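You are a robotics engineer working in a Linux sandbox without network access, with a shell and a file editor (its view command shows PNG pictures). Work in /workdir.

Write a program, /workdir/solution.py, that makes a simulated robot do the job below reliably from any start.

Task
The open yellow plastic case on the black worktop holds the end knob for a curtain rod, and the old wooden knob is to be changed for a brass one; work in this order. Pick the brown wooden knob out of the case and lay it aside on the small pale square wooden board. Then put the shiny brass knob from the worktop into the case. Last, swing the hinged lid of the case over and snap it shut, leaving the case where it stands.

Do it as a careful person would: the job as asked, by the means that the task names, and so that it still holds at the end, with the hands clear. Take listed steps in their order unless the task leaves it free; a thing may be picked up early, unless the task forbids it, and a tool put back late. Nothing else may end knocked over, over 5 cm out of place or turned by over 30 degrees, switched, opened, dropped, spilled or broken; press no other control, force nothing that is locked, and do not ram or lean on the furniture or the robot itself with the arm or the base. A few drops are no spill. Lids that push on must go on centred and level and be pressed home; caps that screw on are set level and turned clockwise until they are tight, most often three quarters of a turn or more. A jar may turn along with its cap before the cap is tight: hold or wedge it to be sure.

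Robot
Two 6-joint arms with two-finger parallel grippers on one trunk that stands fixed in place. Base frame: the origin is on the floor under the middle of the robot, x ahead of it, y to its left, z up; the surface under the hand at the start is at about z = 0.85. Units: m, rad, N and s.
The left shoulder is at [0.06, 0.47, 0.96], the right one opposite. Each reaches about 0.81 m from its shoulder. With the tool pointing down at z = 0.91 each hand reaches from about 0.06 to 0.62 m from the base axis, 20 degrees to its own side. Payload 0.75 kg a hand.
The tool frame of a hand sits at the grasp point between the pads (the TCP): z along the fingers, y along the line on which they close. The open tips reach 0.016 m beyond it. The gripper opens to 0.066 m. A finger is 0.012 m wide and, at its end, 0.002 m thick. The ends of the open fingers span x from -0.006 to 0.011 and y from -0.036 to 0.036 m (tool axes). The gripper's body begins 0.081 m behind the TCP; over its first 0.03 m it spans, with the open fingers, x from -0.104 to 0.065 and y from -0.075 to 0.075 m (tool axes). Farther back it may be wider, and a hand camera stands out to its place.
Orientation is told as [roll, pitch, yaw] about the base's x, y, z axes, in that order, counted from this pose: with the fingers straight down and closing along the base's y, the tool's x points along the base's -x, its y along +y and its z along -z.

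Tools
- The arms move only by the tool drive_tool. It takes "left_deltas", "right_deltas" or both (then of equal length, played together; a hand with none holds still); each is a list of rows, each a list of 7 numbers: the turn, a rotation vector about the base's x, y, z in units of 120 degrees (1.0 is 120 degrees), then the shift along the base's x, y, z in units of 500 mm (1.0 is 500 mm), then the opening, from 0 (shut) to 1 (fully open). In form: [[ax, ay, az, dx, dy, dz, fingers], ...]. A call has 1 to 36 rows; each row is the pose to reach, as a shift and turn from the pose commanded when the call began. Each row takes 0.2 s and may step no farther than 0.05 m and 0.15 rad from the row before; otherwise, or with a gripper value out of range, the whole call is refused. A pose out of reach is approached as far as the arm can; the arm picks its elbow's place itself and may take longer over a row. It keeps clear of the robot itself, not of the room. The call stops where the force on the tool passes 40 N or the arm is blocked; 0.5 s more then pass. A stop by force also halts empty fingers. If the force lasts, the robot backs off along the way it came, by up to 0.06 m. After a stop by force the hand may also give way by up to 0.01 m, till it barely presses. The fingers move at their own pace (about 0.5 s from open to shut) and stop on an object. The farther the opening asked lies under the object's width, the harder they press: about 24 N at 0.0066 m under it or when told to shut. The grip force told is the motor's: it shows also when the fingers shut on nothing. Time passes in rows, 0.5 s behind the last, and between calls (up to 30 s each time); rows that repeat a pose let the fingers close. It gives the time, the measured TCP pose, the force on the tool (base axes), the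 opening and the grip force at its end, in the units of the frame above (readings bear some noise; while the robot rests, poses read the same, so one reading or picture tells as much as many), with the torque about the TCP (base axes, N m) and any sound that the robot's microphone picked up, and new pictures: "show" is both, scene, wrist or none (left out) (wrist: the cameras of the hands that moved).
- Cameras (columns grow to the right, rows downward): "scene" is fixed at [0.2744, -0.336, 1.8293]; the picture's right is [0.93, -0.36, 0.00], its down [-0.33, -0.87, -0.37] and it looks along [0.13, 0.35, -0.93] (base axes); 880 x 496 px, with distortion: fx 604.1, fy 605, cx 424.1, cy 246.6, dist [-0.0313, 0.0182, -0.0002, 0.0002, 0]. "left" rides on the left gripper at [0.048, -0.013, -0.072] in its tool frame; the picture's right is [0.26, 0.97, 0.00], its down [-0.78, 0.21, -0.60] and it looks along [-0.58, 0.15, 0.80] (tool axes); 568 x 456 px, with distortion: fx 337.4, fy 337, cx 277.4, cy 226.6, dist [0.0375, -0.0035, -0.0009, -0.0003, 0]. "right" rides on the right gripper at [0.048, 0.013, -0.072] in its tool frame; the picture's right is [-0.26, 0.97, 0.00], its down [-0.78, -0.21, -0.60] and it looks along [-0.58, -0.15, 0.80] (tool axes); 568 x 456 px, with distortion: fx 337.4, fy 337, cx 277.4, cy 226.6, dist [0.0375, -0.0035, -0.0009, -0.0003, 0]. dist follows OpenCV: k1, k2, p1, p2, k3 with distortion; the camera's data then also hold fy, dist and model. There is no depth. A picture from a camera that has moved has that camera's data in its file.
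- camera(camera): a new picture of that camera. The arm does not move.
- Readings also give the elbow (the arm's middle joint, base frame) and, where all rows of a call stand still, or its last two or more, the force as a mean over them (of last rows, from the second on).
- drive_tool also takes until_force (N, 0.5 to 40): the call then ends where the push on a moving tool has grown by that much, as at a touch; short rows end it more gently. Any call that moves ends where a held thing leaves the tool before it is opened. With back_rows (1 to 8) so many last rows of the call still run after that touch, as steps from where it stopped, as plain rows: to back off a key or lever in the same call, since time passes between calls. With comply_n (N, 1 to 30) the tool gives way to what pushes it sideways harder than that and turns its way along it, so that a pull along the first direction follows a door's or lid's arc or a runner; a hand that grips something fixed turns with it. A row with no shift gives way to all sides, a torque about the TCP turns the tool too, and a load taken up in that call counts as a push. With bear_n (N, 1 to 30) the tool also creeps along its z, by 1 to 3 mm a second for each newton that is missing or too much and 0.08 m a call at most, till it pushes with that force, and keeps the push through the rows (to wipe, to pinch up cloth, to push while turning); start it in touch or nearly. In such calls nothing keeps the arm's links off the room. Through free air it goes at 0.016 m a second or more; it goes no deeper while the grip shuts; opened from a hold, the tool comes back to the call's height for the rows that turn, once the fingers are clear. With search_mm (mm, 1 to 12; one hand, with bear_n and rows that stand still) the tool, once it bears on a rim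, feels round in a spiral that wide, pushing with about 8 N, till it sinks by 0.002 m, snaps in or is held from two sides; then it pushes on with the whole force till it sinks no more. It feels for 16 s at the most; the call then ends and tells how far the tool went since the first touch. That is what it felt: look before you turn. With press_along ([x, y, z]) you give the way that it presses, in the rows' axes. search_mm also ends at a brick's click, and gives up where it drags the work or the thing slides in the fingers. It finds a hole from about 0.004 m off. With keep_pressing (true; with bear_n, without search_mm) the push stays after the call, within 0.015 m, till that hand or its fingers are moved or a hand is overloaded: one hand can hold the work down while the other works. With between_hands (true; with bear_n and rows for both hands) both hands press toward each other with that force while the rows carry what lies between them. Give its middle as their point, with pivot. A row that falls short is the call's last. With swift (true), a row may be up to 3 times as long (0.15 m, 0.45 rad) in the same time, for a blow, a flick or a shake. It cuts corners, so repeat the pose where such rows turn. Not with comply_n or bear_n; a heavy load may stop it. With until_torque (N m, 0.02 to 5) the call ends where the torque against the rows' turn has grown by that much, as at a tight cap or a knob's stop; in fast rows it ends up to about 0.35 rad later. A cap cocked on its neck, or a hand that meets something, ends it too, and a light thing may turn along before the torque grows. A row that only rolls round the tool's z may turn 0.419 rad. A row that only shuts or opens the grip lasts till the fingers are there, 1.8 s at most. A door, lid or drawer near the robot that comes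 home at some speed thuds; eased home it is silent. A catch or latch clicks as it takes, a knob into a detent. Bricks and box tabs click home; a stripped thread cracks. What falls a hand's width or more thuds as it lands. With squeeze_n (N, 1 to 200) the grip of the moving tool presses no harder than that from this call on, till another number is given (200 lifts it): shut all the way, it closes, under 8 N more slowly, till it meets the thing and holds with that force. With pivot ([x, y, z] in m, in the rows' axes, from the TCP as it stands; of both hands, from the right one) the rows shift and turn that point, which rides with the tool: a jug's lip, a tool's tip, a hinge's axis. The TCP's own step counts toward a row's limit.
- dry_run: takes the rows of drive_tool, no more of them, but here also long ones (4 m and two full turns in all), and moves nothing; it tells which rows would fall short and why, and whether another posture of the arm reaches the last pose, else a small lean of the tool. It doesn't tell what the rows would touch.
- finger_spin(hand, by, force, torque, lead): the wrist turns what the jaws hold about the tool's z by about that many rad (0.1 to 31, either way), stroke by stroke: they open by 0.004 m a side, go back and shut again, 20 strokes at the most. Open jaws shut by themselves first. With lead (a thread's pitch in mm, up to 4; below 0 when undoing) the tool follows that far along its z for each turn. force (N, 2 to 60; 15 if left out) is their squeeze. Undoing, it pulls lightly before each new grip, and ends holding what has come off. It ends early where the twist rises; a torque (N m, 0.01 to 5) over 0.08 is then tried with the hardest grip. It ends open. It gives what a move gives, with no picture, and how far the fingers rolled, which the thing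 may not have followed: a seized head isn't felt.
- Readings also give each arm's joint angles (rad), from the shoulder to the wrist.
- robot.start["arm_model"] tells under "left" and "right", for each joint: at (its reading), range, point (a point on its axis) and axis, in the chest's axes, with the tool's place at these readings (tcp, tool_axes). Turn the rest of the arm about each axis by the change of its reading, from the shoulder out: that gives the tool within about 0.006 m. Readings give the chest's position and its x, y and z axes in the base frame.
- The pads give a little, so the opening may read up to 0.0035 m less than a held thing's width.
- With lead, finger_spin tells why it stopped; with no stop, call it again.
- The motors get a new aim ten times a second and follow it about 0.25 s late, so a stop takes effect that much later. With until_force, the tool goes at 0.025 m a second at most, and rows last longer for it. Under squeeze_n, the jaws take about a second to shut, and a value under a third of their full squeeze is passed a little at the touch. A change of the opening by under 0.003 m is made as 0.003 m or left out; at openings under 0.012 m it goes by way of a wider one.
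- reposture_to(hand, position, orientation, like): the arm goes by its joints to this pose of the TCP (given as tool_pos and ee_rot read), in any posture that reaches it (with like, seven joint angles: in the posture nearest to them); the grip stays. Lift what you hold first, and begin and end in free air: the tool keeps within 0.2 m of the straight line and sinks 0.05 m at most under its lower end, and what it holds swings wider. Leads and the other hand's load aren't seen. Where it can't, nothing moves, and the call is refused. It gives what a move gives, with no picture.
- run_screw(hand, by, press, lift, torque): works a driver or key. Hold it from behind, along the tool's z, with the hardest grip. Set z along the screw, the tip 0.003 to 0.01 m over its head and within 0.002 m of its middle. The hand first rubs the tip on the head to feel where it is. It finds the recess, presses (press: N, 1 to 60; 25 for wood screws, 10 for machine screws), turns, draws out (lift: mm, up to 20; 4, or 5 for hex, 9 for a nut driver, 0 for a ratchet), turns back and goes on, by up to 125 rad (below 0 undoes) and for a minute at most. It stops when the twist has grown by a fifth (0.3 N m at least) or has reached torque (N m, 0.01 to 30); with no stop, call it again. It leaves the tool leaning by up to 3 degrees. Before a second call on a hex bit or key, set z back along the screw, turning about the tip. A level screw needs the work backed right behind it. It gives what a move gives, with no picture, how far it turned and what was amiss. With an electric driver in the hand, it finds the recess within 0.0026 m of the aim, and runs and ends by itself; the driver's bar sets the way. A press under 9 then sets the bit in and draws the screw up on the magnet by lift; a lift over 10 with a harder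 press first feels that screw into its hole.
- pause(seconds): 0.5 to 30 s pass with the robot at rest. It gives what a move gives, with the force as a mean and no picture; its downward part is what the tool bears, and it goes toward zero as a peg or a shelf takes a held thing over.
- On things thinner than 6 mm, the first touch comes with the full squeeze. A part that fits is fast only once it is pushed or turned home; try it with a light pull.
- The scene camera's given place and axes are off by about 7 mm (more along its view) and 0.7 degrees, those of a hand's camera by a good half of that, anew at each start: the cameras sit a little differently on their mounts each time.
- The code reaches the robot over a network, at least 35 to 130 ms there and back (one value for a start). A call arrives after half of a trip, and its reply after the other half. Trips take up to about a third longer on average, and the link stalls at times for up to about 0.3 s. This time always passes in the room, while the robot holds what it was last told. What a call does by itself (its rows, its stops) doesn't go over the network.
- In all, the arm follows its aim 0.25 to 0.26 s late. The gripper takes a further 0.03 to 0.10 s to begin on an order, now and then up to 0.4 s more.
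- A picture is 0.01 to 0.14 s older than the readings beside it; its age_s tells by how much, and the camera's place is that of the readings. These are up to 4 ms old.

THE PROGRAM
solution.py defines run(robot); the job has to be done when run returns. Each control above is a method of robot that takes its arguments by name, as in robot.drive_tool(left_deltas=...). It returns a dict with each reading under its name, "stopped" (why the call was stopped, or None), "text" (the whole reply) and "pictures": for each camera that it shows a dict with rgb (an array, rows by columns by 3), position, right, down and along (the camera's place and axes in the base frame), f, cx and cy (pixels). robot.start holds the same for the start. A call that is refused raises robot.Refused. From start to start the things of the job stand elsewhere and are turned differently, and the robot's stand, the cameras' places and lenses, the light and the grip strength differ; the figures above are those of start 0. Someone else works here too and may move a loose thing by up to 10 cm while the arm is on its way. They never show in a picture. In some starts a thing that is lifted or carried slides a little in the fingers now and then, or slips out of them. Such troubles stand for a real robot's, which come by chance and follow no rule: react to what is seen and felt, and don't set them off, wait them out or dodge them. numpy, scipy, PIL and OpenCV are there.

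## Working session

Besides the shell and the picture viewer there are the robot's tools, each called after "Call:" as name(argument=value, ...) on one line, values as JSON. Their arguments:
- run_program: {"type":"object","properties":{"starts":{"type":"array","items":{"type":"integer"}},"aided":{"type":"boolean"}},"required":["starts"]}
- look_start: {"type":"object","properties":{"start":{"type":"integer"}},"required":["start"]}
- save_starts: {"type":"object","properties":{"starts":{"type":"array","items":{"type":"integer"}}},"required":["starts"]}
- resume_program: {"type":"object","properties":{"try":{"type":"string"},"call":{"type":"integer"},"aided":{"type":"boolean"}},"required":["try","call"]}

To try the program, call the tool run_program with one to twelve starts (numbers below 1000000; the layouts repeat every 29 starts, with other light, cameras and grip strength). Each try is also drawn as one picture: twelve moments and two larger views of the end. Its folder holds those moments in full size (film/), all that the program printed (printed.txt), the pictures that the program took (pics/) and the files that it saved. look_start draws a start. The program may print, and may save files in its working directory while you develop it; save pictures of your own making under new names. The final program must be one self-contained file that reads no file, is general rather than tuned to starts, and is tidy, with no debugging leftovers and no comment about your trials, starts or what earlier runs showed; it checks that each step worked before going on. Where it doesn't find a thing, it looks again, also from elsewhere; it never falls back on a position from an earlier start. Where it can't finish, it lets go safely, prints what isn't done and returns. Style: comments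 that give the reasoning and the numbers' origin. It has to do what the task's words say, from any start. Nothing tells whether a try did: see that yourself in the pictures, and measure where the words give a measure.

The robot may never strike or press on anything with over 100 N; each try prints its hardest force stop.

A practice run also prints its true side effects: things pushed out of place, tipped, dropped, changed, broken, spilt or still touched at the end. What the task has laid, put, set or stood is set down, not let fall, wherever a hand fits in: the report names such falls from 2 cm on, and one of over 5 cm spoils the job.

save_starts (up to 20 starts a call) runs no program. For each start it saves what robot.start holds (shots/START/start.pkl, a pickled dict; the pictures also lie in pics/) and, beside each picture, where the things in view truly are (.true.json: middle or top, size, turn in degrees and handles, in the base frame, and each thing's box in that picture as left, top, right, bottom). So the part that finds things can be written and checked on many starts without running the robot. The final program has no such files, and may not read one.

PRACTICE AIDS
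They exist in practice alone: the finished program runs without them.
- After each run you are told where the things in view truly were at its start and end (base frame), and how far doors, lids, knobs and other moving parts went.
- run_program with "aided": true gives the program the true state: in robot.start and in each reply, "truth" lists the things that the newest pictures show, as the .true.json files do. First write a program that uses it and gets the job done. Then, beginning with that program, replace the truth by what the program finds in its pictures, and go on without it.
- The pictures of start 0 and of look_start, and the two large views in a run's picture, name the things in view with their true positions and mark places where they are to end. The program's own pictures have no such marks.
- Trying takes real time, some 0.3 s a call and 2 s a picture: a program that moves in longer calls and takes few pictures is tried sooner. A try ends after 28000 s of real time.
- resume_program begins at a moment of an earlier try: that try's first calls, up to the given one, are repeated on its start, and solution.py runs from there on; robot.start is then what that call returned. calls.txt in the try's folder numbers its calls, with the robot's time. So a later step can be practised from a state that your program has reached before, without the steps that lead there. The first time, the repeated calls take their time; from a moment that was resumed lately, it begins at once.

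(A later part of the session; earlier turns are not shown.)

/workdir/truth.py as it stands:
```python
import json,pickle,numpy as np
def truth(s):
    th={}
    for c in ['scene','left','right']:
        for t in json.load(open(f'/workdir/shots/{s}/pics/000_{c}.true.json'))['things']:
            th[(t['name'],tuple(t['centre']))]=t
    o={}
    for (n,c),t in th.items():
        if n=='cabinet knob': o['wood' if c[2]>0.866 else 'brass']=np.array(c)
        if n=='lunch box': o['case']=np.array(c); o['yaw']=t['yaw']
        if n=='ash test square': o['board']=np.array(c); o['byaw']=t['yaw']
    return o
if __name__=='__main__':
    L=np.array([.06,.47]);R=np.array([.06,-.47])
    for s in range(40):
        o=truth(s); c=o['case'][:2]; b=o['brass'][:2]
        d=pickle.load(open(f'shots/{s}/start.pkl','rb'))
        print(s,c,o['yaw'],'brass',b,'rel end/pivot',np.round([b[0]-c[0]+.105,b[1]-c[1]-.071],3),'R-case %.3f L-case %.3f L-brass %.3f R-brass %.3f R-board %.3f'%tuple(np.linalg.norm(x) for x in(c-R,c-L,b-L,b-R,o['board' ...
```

View /tmp/a.jpg

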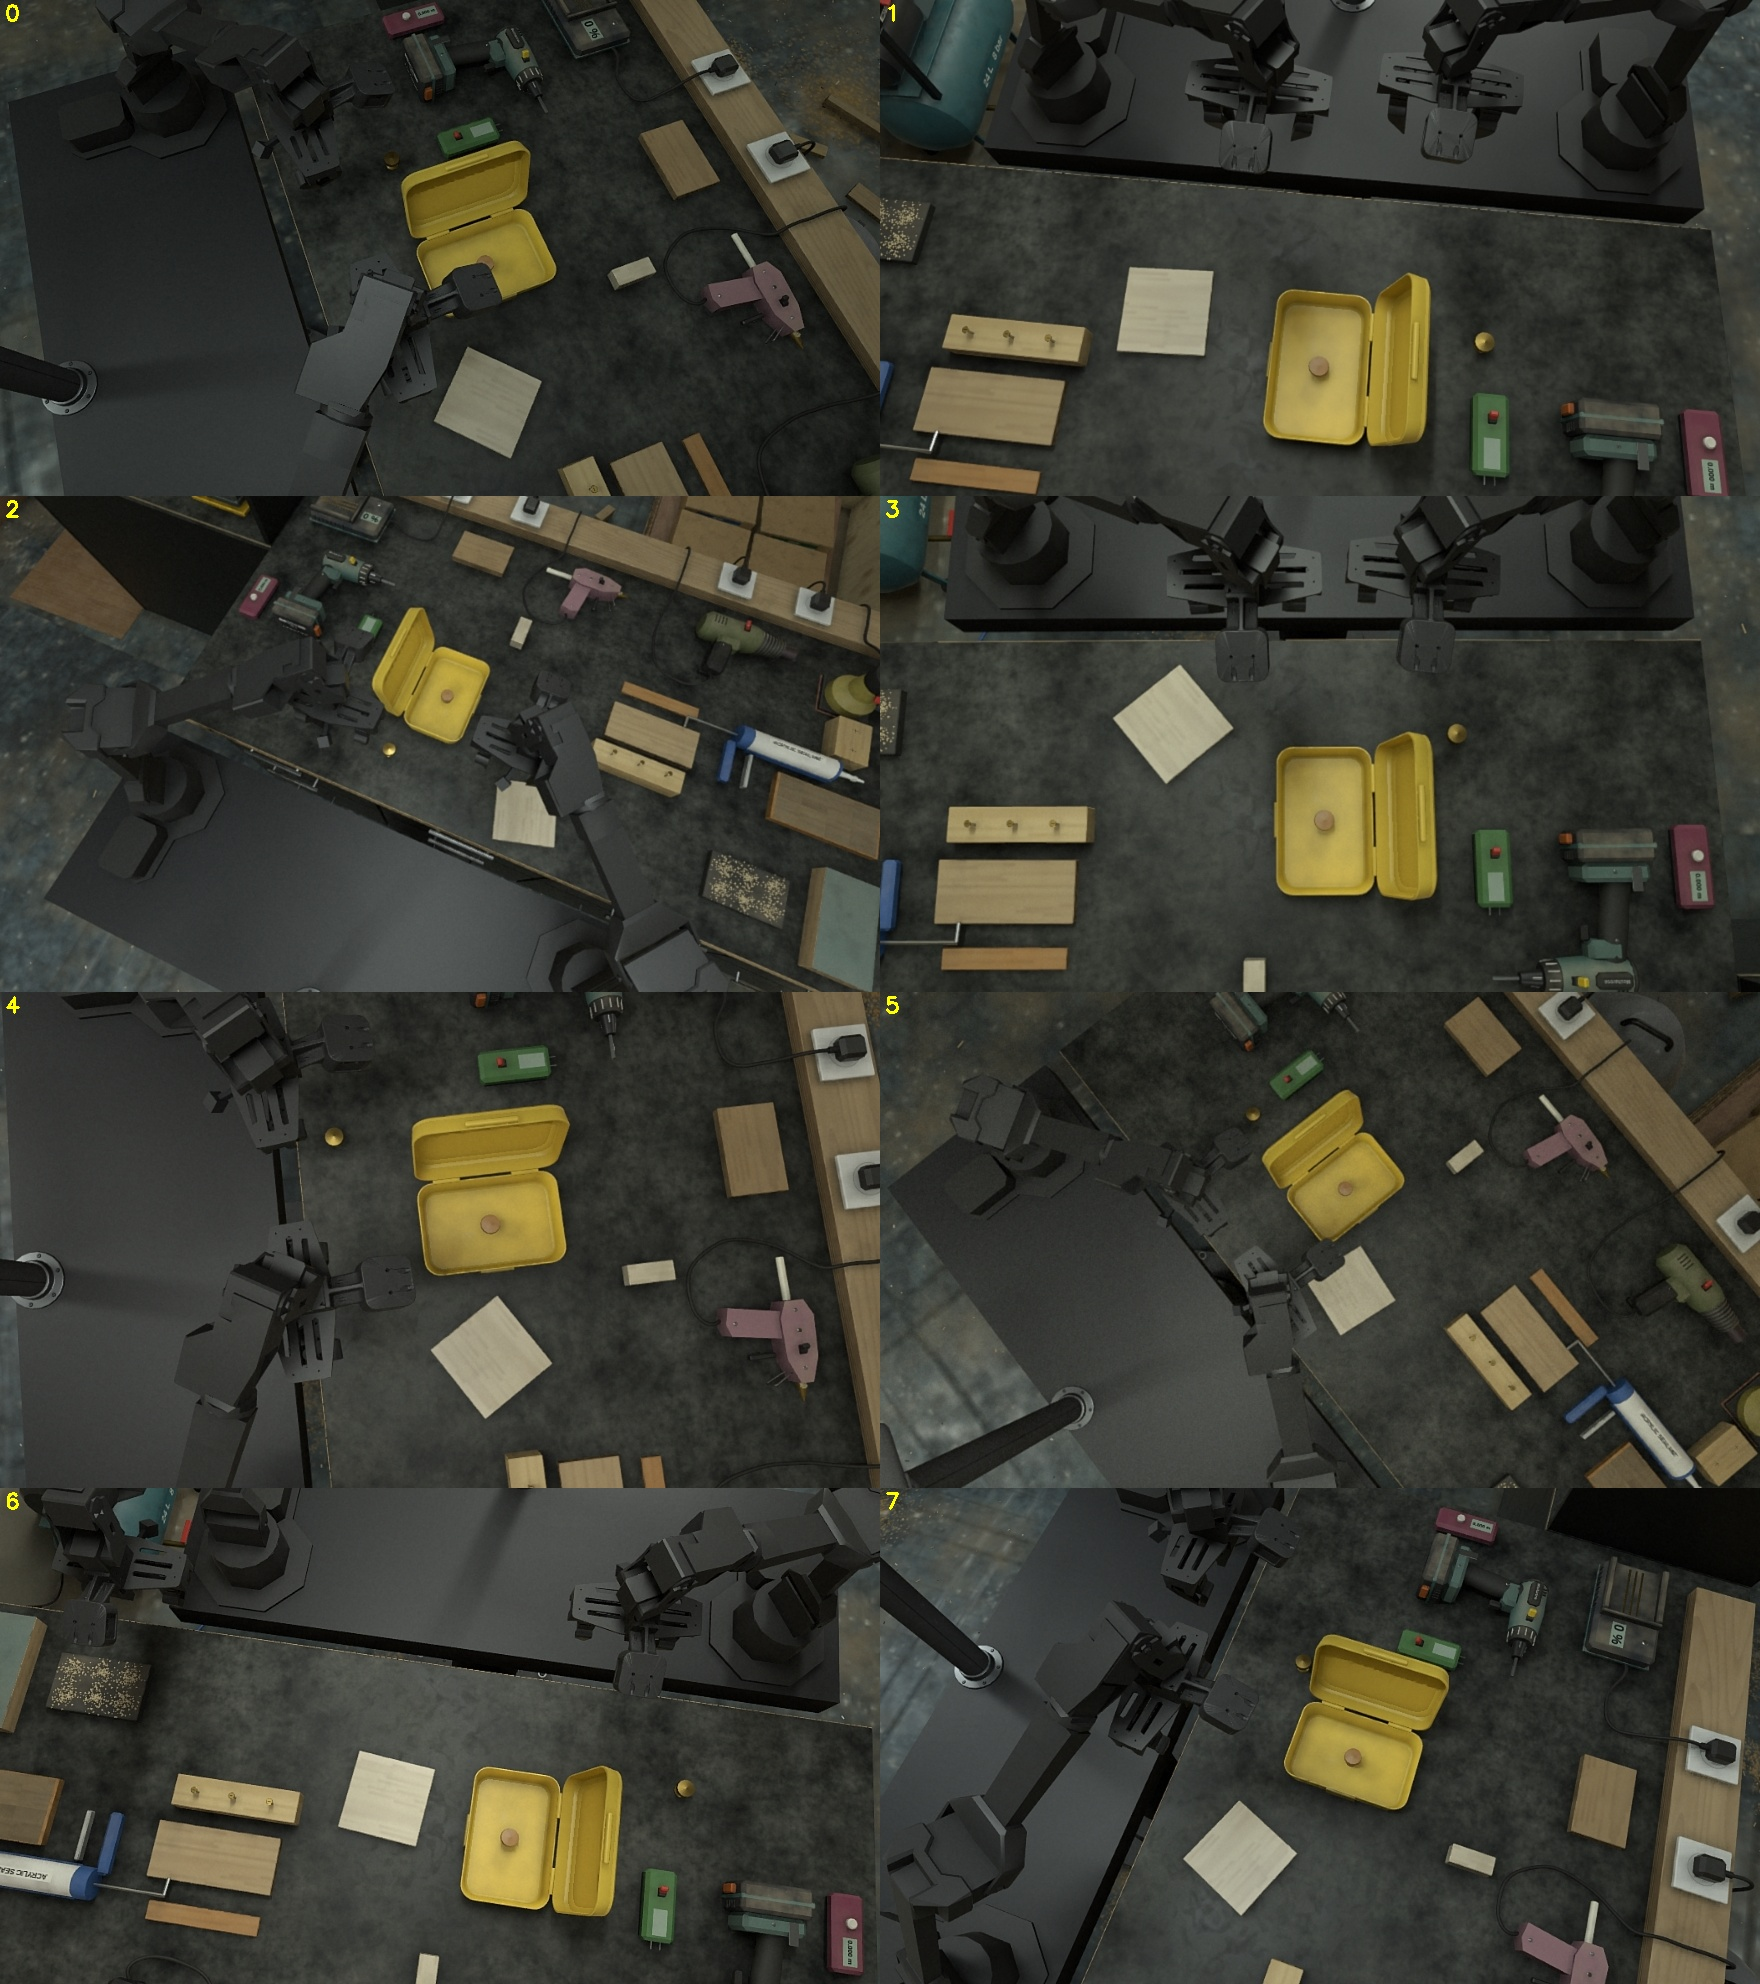

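View /tmp/m_right.jpg

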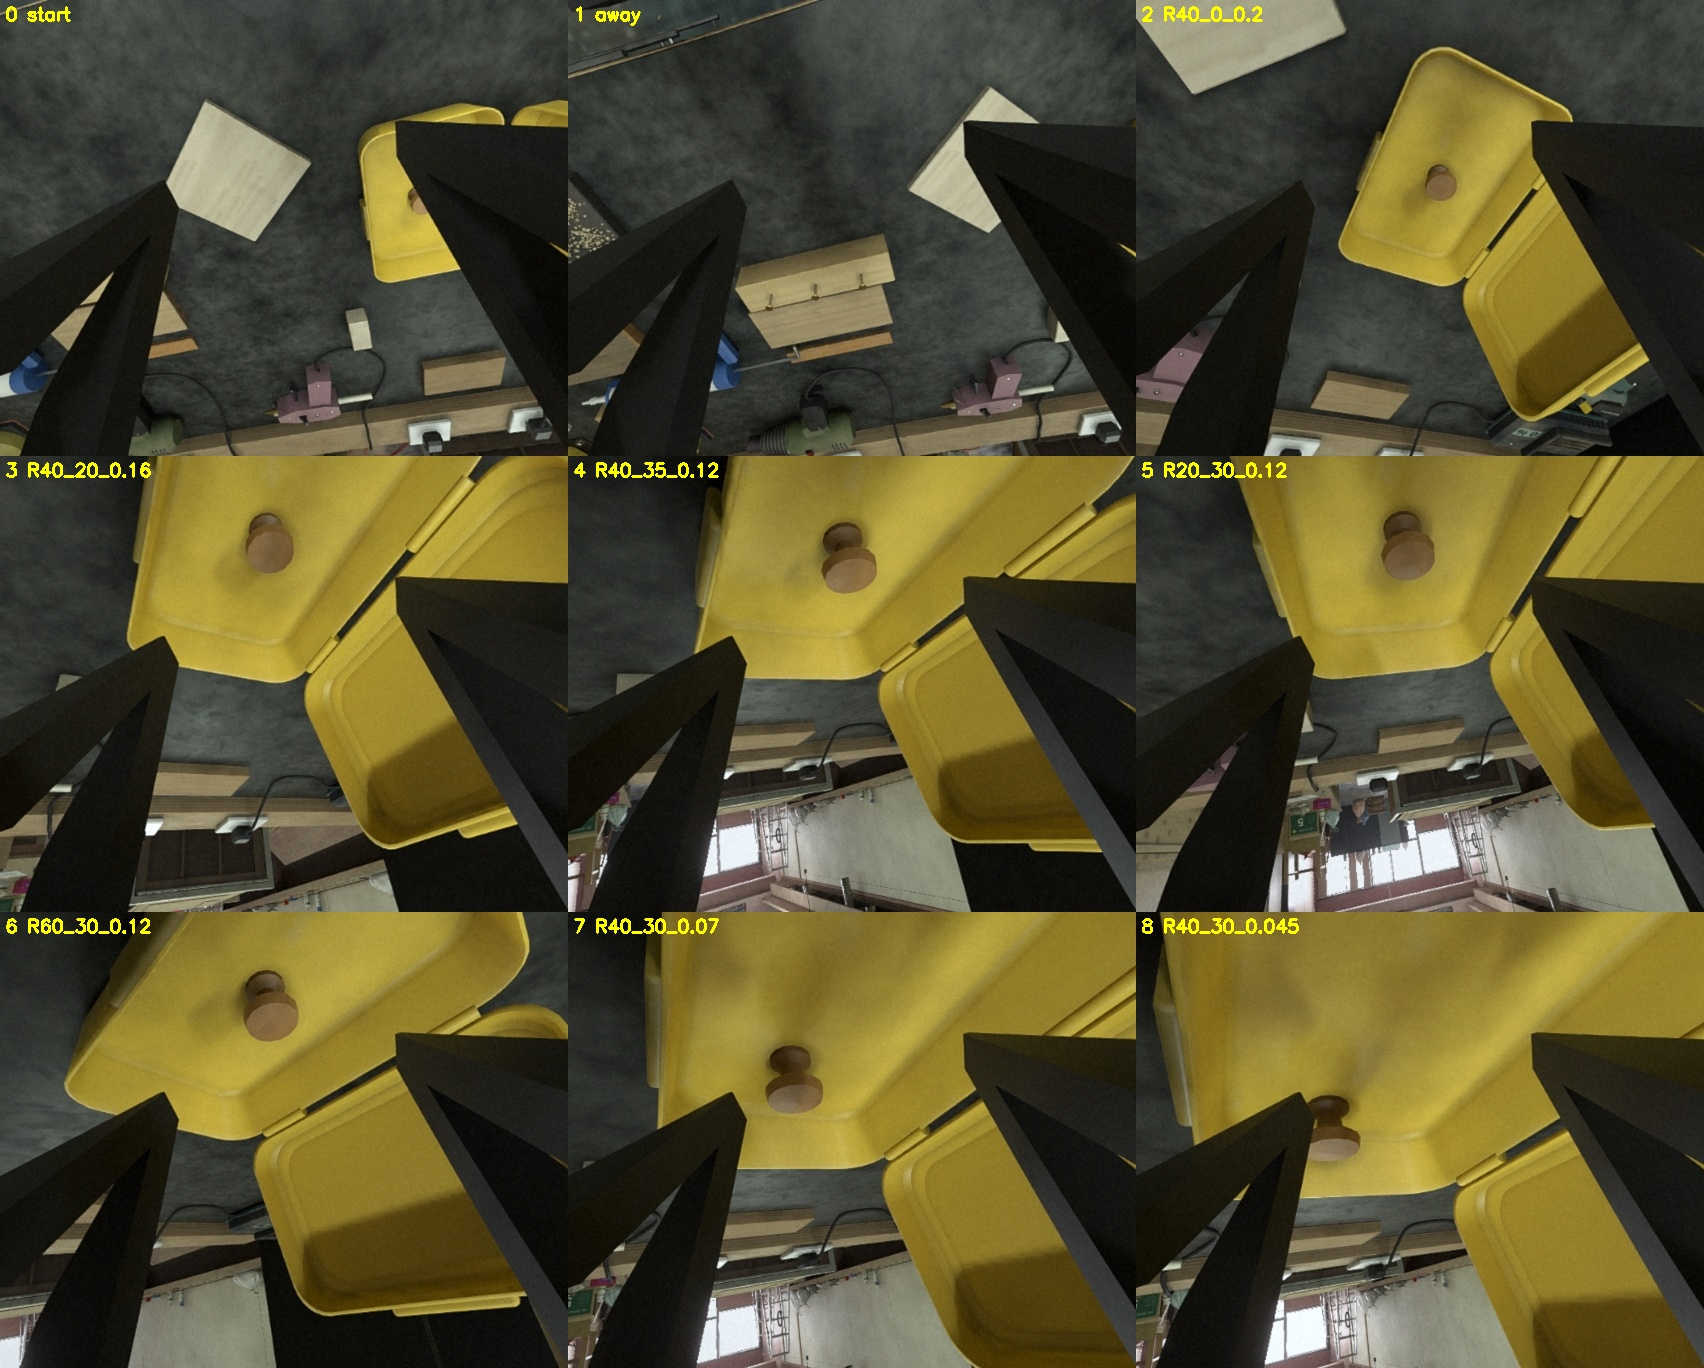

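```bash
cd /workdir; cat > /tmp/cl.py <<'E'
import sys; sys.path.append('/workdir')
import json,numpy as np,pickle
from truth import truth
names={}
for s in range(29):
    o=truth(s); c=o['case'][:2]
    for cam in['scene','left','right']:
        for t in json.load(open(f'shots/{s}/pics/000_{cam}.true.json'))['things']:
            if 'size' in t: names.setdefault(t['name'],set()).add((tuple(np.round(np.array(t['centre'][:2])-c,2)),tuple(t['size']),t['yaw']))
for n,v in names.items():
    if len(v)<8: print(n,[(tuple(map(float,a)),b,c) for a,b,c in v])
for s in range(29):
    o=truth(s); c=o['case'][:2]; print(s,c,'brass rel',np.round(o['brass'][:2]-c,3),'board rel',np.round(o['board'][:2]-c,3))
d=pickle.load(open('shots/0/start.pkl','rb')); print(d['arm_model']['left']['range'],d['arm_model']['left']['axis'],d['arm_model']['left']['at'])
E
python3 /tmp/cl.py; cat dev/e3.py
```

```text
lunch box [((0.0, 0.0), (0.21, 0.138, 0.043), 0.0)]
timber moisture meter [((0.08, 0.24), (0.122, 0.05, 0.026), 0.0)]
rail with started screws [((0.01, -0.44), (0.2, 0.05, 0.04), -90.0)]
dusty laminate panel [((-0.15, -0.72), (0.16, 0.1, 0.018), -90.0)]
plywood backing board [((0.1, -0.46), (0.2, 0.09, 0.018), -90.0)]
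cordless tool battery pack [((0.04, 0.4), (0.11, 0.074, 0.046), -90.0)]
laser distance meter [((0.07, 0.54), (0.12, 0.05, 0.026), 0.0)]
0 [ 0.5  -0.05] brass rel [-0.08   0.246] board rel [-0.08  -0.209]
1 [0.5 0. ] brass rel [-0.058  0.235] board rel [-0.064 -0.235]
2 [0.5 0. ] brass rel [-0.169  0.069] board rel [-0.179 -0.255]
3 [0.5 0. ] brass rel [-0.127  0.199] board rel [-0.147 -0.226]
4 [0.5 0. ] brass rel [-0.219  0.161] board rel [-0.022 -0.196]
5 [0.5 0. ] brass rel [-0.05   0.235] board rel [-0.118 -0.165]
6 [0.5  0.05] brass rel [-0.121  0.275] board rel [-0.036 -0.204]
7 [0.5  0.05] brass rel [-0.137  0.141] board rel [-0.121 -0.214]
8 [0.55 0.05] brass rel [-0.041  0.305] board rel [-0.169 -0.295]
9 [ 0.5 -0.1] brass rel [-0.096  0.258] board rel [-0.164 -0.241]
10 [0.5 0. ] brass rel [-0.186  0.215] board rel [-0.136 -0.199]
11 [0.5 0. ] brass rel [-0.189  0.277] board rel [-0.17  -0.287]
12 [ 0.5  -0.05] brass rel [-0.034  0.297] board rel [-0.138 -0.327]
13 [0.5 0. ] brass rel [-0.031  0.246] board rel [-0.052 -0.206]
14 [0.5 0. ] brass rel [-0.126  0.101] board rel [-0.172 -0.325]
15 [ 0.5  -0.05] brass rel [-0.179  0.144] board rel [-0.142 -0.236]
16 [0.5 0. ] brass rel [-0.067  0.219] board rel [-0.204 -0.214]
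17 [ 0.5  -0.05] brass rel [-0.079  0.118] board rel [-0.183 -0.28 ]
18 [0.55 0.  ] brass rel [-0.186  0.281] board rel [-0.218 -0.193]
19 [0.5 0. ] brass rel [-0.191  0.221] board rel [-0.128 -0.345]
20 [ 0.5  -0.05] brass rel [-0.072  0.234] board rel [-0.013 -0.237]
21 [0.55 0.  ] brass rel [-0.206  0.151] board rel [-0.071 -0.245]
22 [0.5  0.05] brass rel [-0.165  0.172] board rel [-0.181 -0.168]
23 [0.5 0. ] brass rel [-0.18   0.094] board rel [-0.178 -0.24 ]
24 [ 0.5  -0.05] brass rel [-0.206  0.232] board rel [-0.095 -0.196]
25 [0.5  0.05] brass rel [-0.187  0.221] board rel [-0.192 -0.247]
26 [ 0.5  -0.05] brass rel [-0.125  0.211] board rel [-0.148 -0.271]
27 [0.5 0. ] brass rel [-0.095  0.22 ] board rel [-0.144 -0.353]
28 [0.55 0.05] brass rel [-0.088  0.104] board rel [-0.159 -0.26 ]
[[-3.05433, 3.05433], [-1.81514, 1.22173], [0.0, 0.0], [0.03491, 3.10669], [-3.05433, 3.05433], [-1.8326, 2.19911], [-3.05433, 3.05433]] [[0.0, 0.0, -1.0], [0.8715, 0.4904, 0.0], [0.0, 0.0, 0.0], [0.8715, 0.4904, 0.0], [-0.443, 0.7873, -0.429], [0.8716, 0.4903, -0.0002], [0.0058, -0.0099, 0.9999]] [1.05819, 0.42656, 0.0, 0.70092, 0.00017, 2.02563, 1.05627]
import pickle
def tr(o,n):
    return [t for t in o['truth'] if t['name']==n]
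def run(robot):
    np.set_printoptions(suppress=True,linewidth=200,precision=4)
    L,R=Arm(robot,'left'),Arm(robot,'right'); log=[]
    c=np.array(tr(robot.start,'lunch box')[0]['centre']); piv=np.array(tr(robot.start,'lunch box lid')[0]['pivot'])
    def go(a,tag,p,ax,**k):
        a.move((np.array(p),ax),**k); o=a.reading; log.append((tag,o,None)); q,Q=a.pose()
        lid=tr(o,'lunch box lid'); b=tr(o,'lunch box')
        print(tag,o['time'],'err',((q-p)*1e3).round(1),np.degrees(turn_between(ax,Q)).round(1),'F',o[a.side+'_force'],lid and lid[0]['now'],b and (b[0]['centre'],b[0]['yaw'],b[0]['tilt']),o['stopped'],[l for l in o['text'].split('\n') if 'sound' in l or 'hear' in l])
    try:
        go(R,'away',[.25,-.40,1.12],attitude(0,0))
        ax=attitude(np.radians(-50),np.radians(42)); L.opening=0
        def tip(ang,h,r=.108):
            a=np.radians(ang); return piv+[-.04,-r*np.cos(a)+h*np.sin(a),r*np.sin(a)+h*np.cos(a)]-ax@[.004,0,.016]
        go(L,'pre',tip(105,.07)+[0,0,.07],ax)
        go(L,'pre',tip(105,.055),ax,show='both')
        for ang in(100,92,84,76,68,60,50,40,30,20,10,5):
            go(L,f'a{ang}',tip(ang,.031),ax,step=.01,show='both' if ang in(60,20,5) else 'scene')
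        p=tip(5,.031)
        for d in(.01,.02,.03,.04,.05,.06):
            go(L,f'p{d}',p-[0,0,d],ax,step=.005,free=False,show='scene')
            if 'click' in L.reading['text'] or L.reading['stopped']: print(L.reading['text']); break
        go(L,'up',p+[0,0,.05],ax,show='both')
        L.opening=.066
        go(L,'up',[.3,.05,1.1],attitude(-.6,.2),show='both')
        go(L,'away',[.25,.40,1.12],attitude(0,0),show='scene')
        go(R,'look',[c[0]-.06,c[1]-.2,1.0],attitude(1.2,.4),show='wrist')
        go(R,'look',[c[0]-.06,c[1]-.17,.92],attitude(1.2,.7),show='wrist')
        go(R,'look',[c[0]-.14,c[1]-.1,1.02],attitude(.7,.2),show='wrist')
    finally: pickle.dump(log,open('log.pkl','wb'))
```

```bash
cd /workdir; cat > /tmp/pk.py <<'E'
import sys,os; sys.path.append('/workdir')
import numpy as np,pickle
from truth import truth
np.set_printoptions(precision=2,suppress=True,linewidth=200)
ids=sorted(int(s) for s in os.listdir('shots')); D={s:pickle.load(open(f'shots/{s}/start.pkl','rb')) for s in ids}
P=np.array([[*d['left_tool_pos'],*d['right_tool_pos']] for d in D.values()]); print(P.min(0),P.max(0))
print(np.abs([d['left_ee_rot'] for d in D.values()]).max(0), np.array([d['chest position'] for d in D.values()]).std(0))
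E=np.array([d['pictures']['scene']['position'] for d in D.values()]); print(E[np.argsort(E[:,2])][:14].T); print(E.min(0),E.max(0))
def arm(p,sy):
    sh=np.array([.06,.47*sy,.96]); p=np.array([p[0],p[1]*sy,p[2]]); w=p+[0,0,.2]; d=w-sh; r=np.linalg.norm(d); d/=r; n=np.array([0,0,1])-d[2]*d; n/=np.linalg.norm(n); el=sh+d*r/2+n*np.sqrt(.303**2-r*r/4)
    t=np.linspace(0,1,6)[:,None]
    return np.vstack([sh+t*(el-sh),el+t*(w-el),p+t*(w-p),p+[.08,0,.11],p+[0,.05,.1],p+[0,-.05,.1],p+[-.04,0,.09]])
for pk in[(.25,.4,1.12),(.3,.47,1.15),(.22,.47,1.12),(.2,.55,1.1),(.2,.55,1.02),(.15,.65,1.1),(.18,.35,1.05),(.12,.22,1.1)]:
    A=np.vstack([arm(pk,1),arm(pk,-1)]); c={}
    for s,e in zip(ids,E):
        o=truth(s%29)
        for k,rad in(('brass',.015),('board',.07),('case',.09)):
            v=o[k]-e; L=np.linalg.norm(v); v/=L; t=(A-e)@v; dd=np.linalg.norm(A-e-t[:,None]*v,axis=1)
            c[k]=c.get(k,0)+bool(((dd<.045+rad*t/L)&(t>0)&(t<L)).any())
    print(pk,c)
E
python3 /tmp/pk.py
```

```text
[ 0.26  0.06  1.14  0.26 -0.47  1.14] [ 0.31  0.47  1.16  0.31 -0.06  1.17]
[0.01 0.01 0.  ] [0. 0. 0.]
[[ 0.3   0.19  0.13  0.38  0.35  0.76  0.63  0.1   0.51  0.66  0.7   0.55  0.31  0.63]
 [-0.79 -0.89 -0.84 -0.84 -0.7  -0.57  0.08  0.59 -0.26  0.01 -0.24 -0.28 -0.34  0.  ]
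 [ 1.33  1.34  1.35  1.43  1.51  1.55  1.77  1.78  1.78  1.79  1.79  1.8   1.81  1.81]]
[ 0.01 -0.89  1.33] [0.76 0.59 2.2 ]
(0.25, 0.4, 1.12) {'brass': 1, 'board': 9, 'case': 1}
(0.3, 0.47, 1.15) {'brass': 2, 'board': 3, 'case': 3}
(0.22, 0.47, 1.12) {'brass': 1, 'board': 1, 'case': 1}
(0.2, 0.55, 1.1) {'brass': 2, 'board': 2, 'case': 2}
(0.2, 0.55, 1.02) {'brass': 2, 'board': 4, 'case': 2}
(0.15, 0.65, 1.1) {'brass': 2, 'board': 2, 'case': 2}
(0.18, 0.35, 1.05) {'brass': 0, 'board': 7, 'case': 0}
(0.12, 0.22, 1.1) {'brass': 0, 'board': 3, 'case': 0}
```

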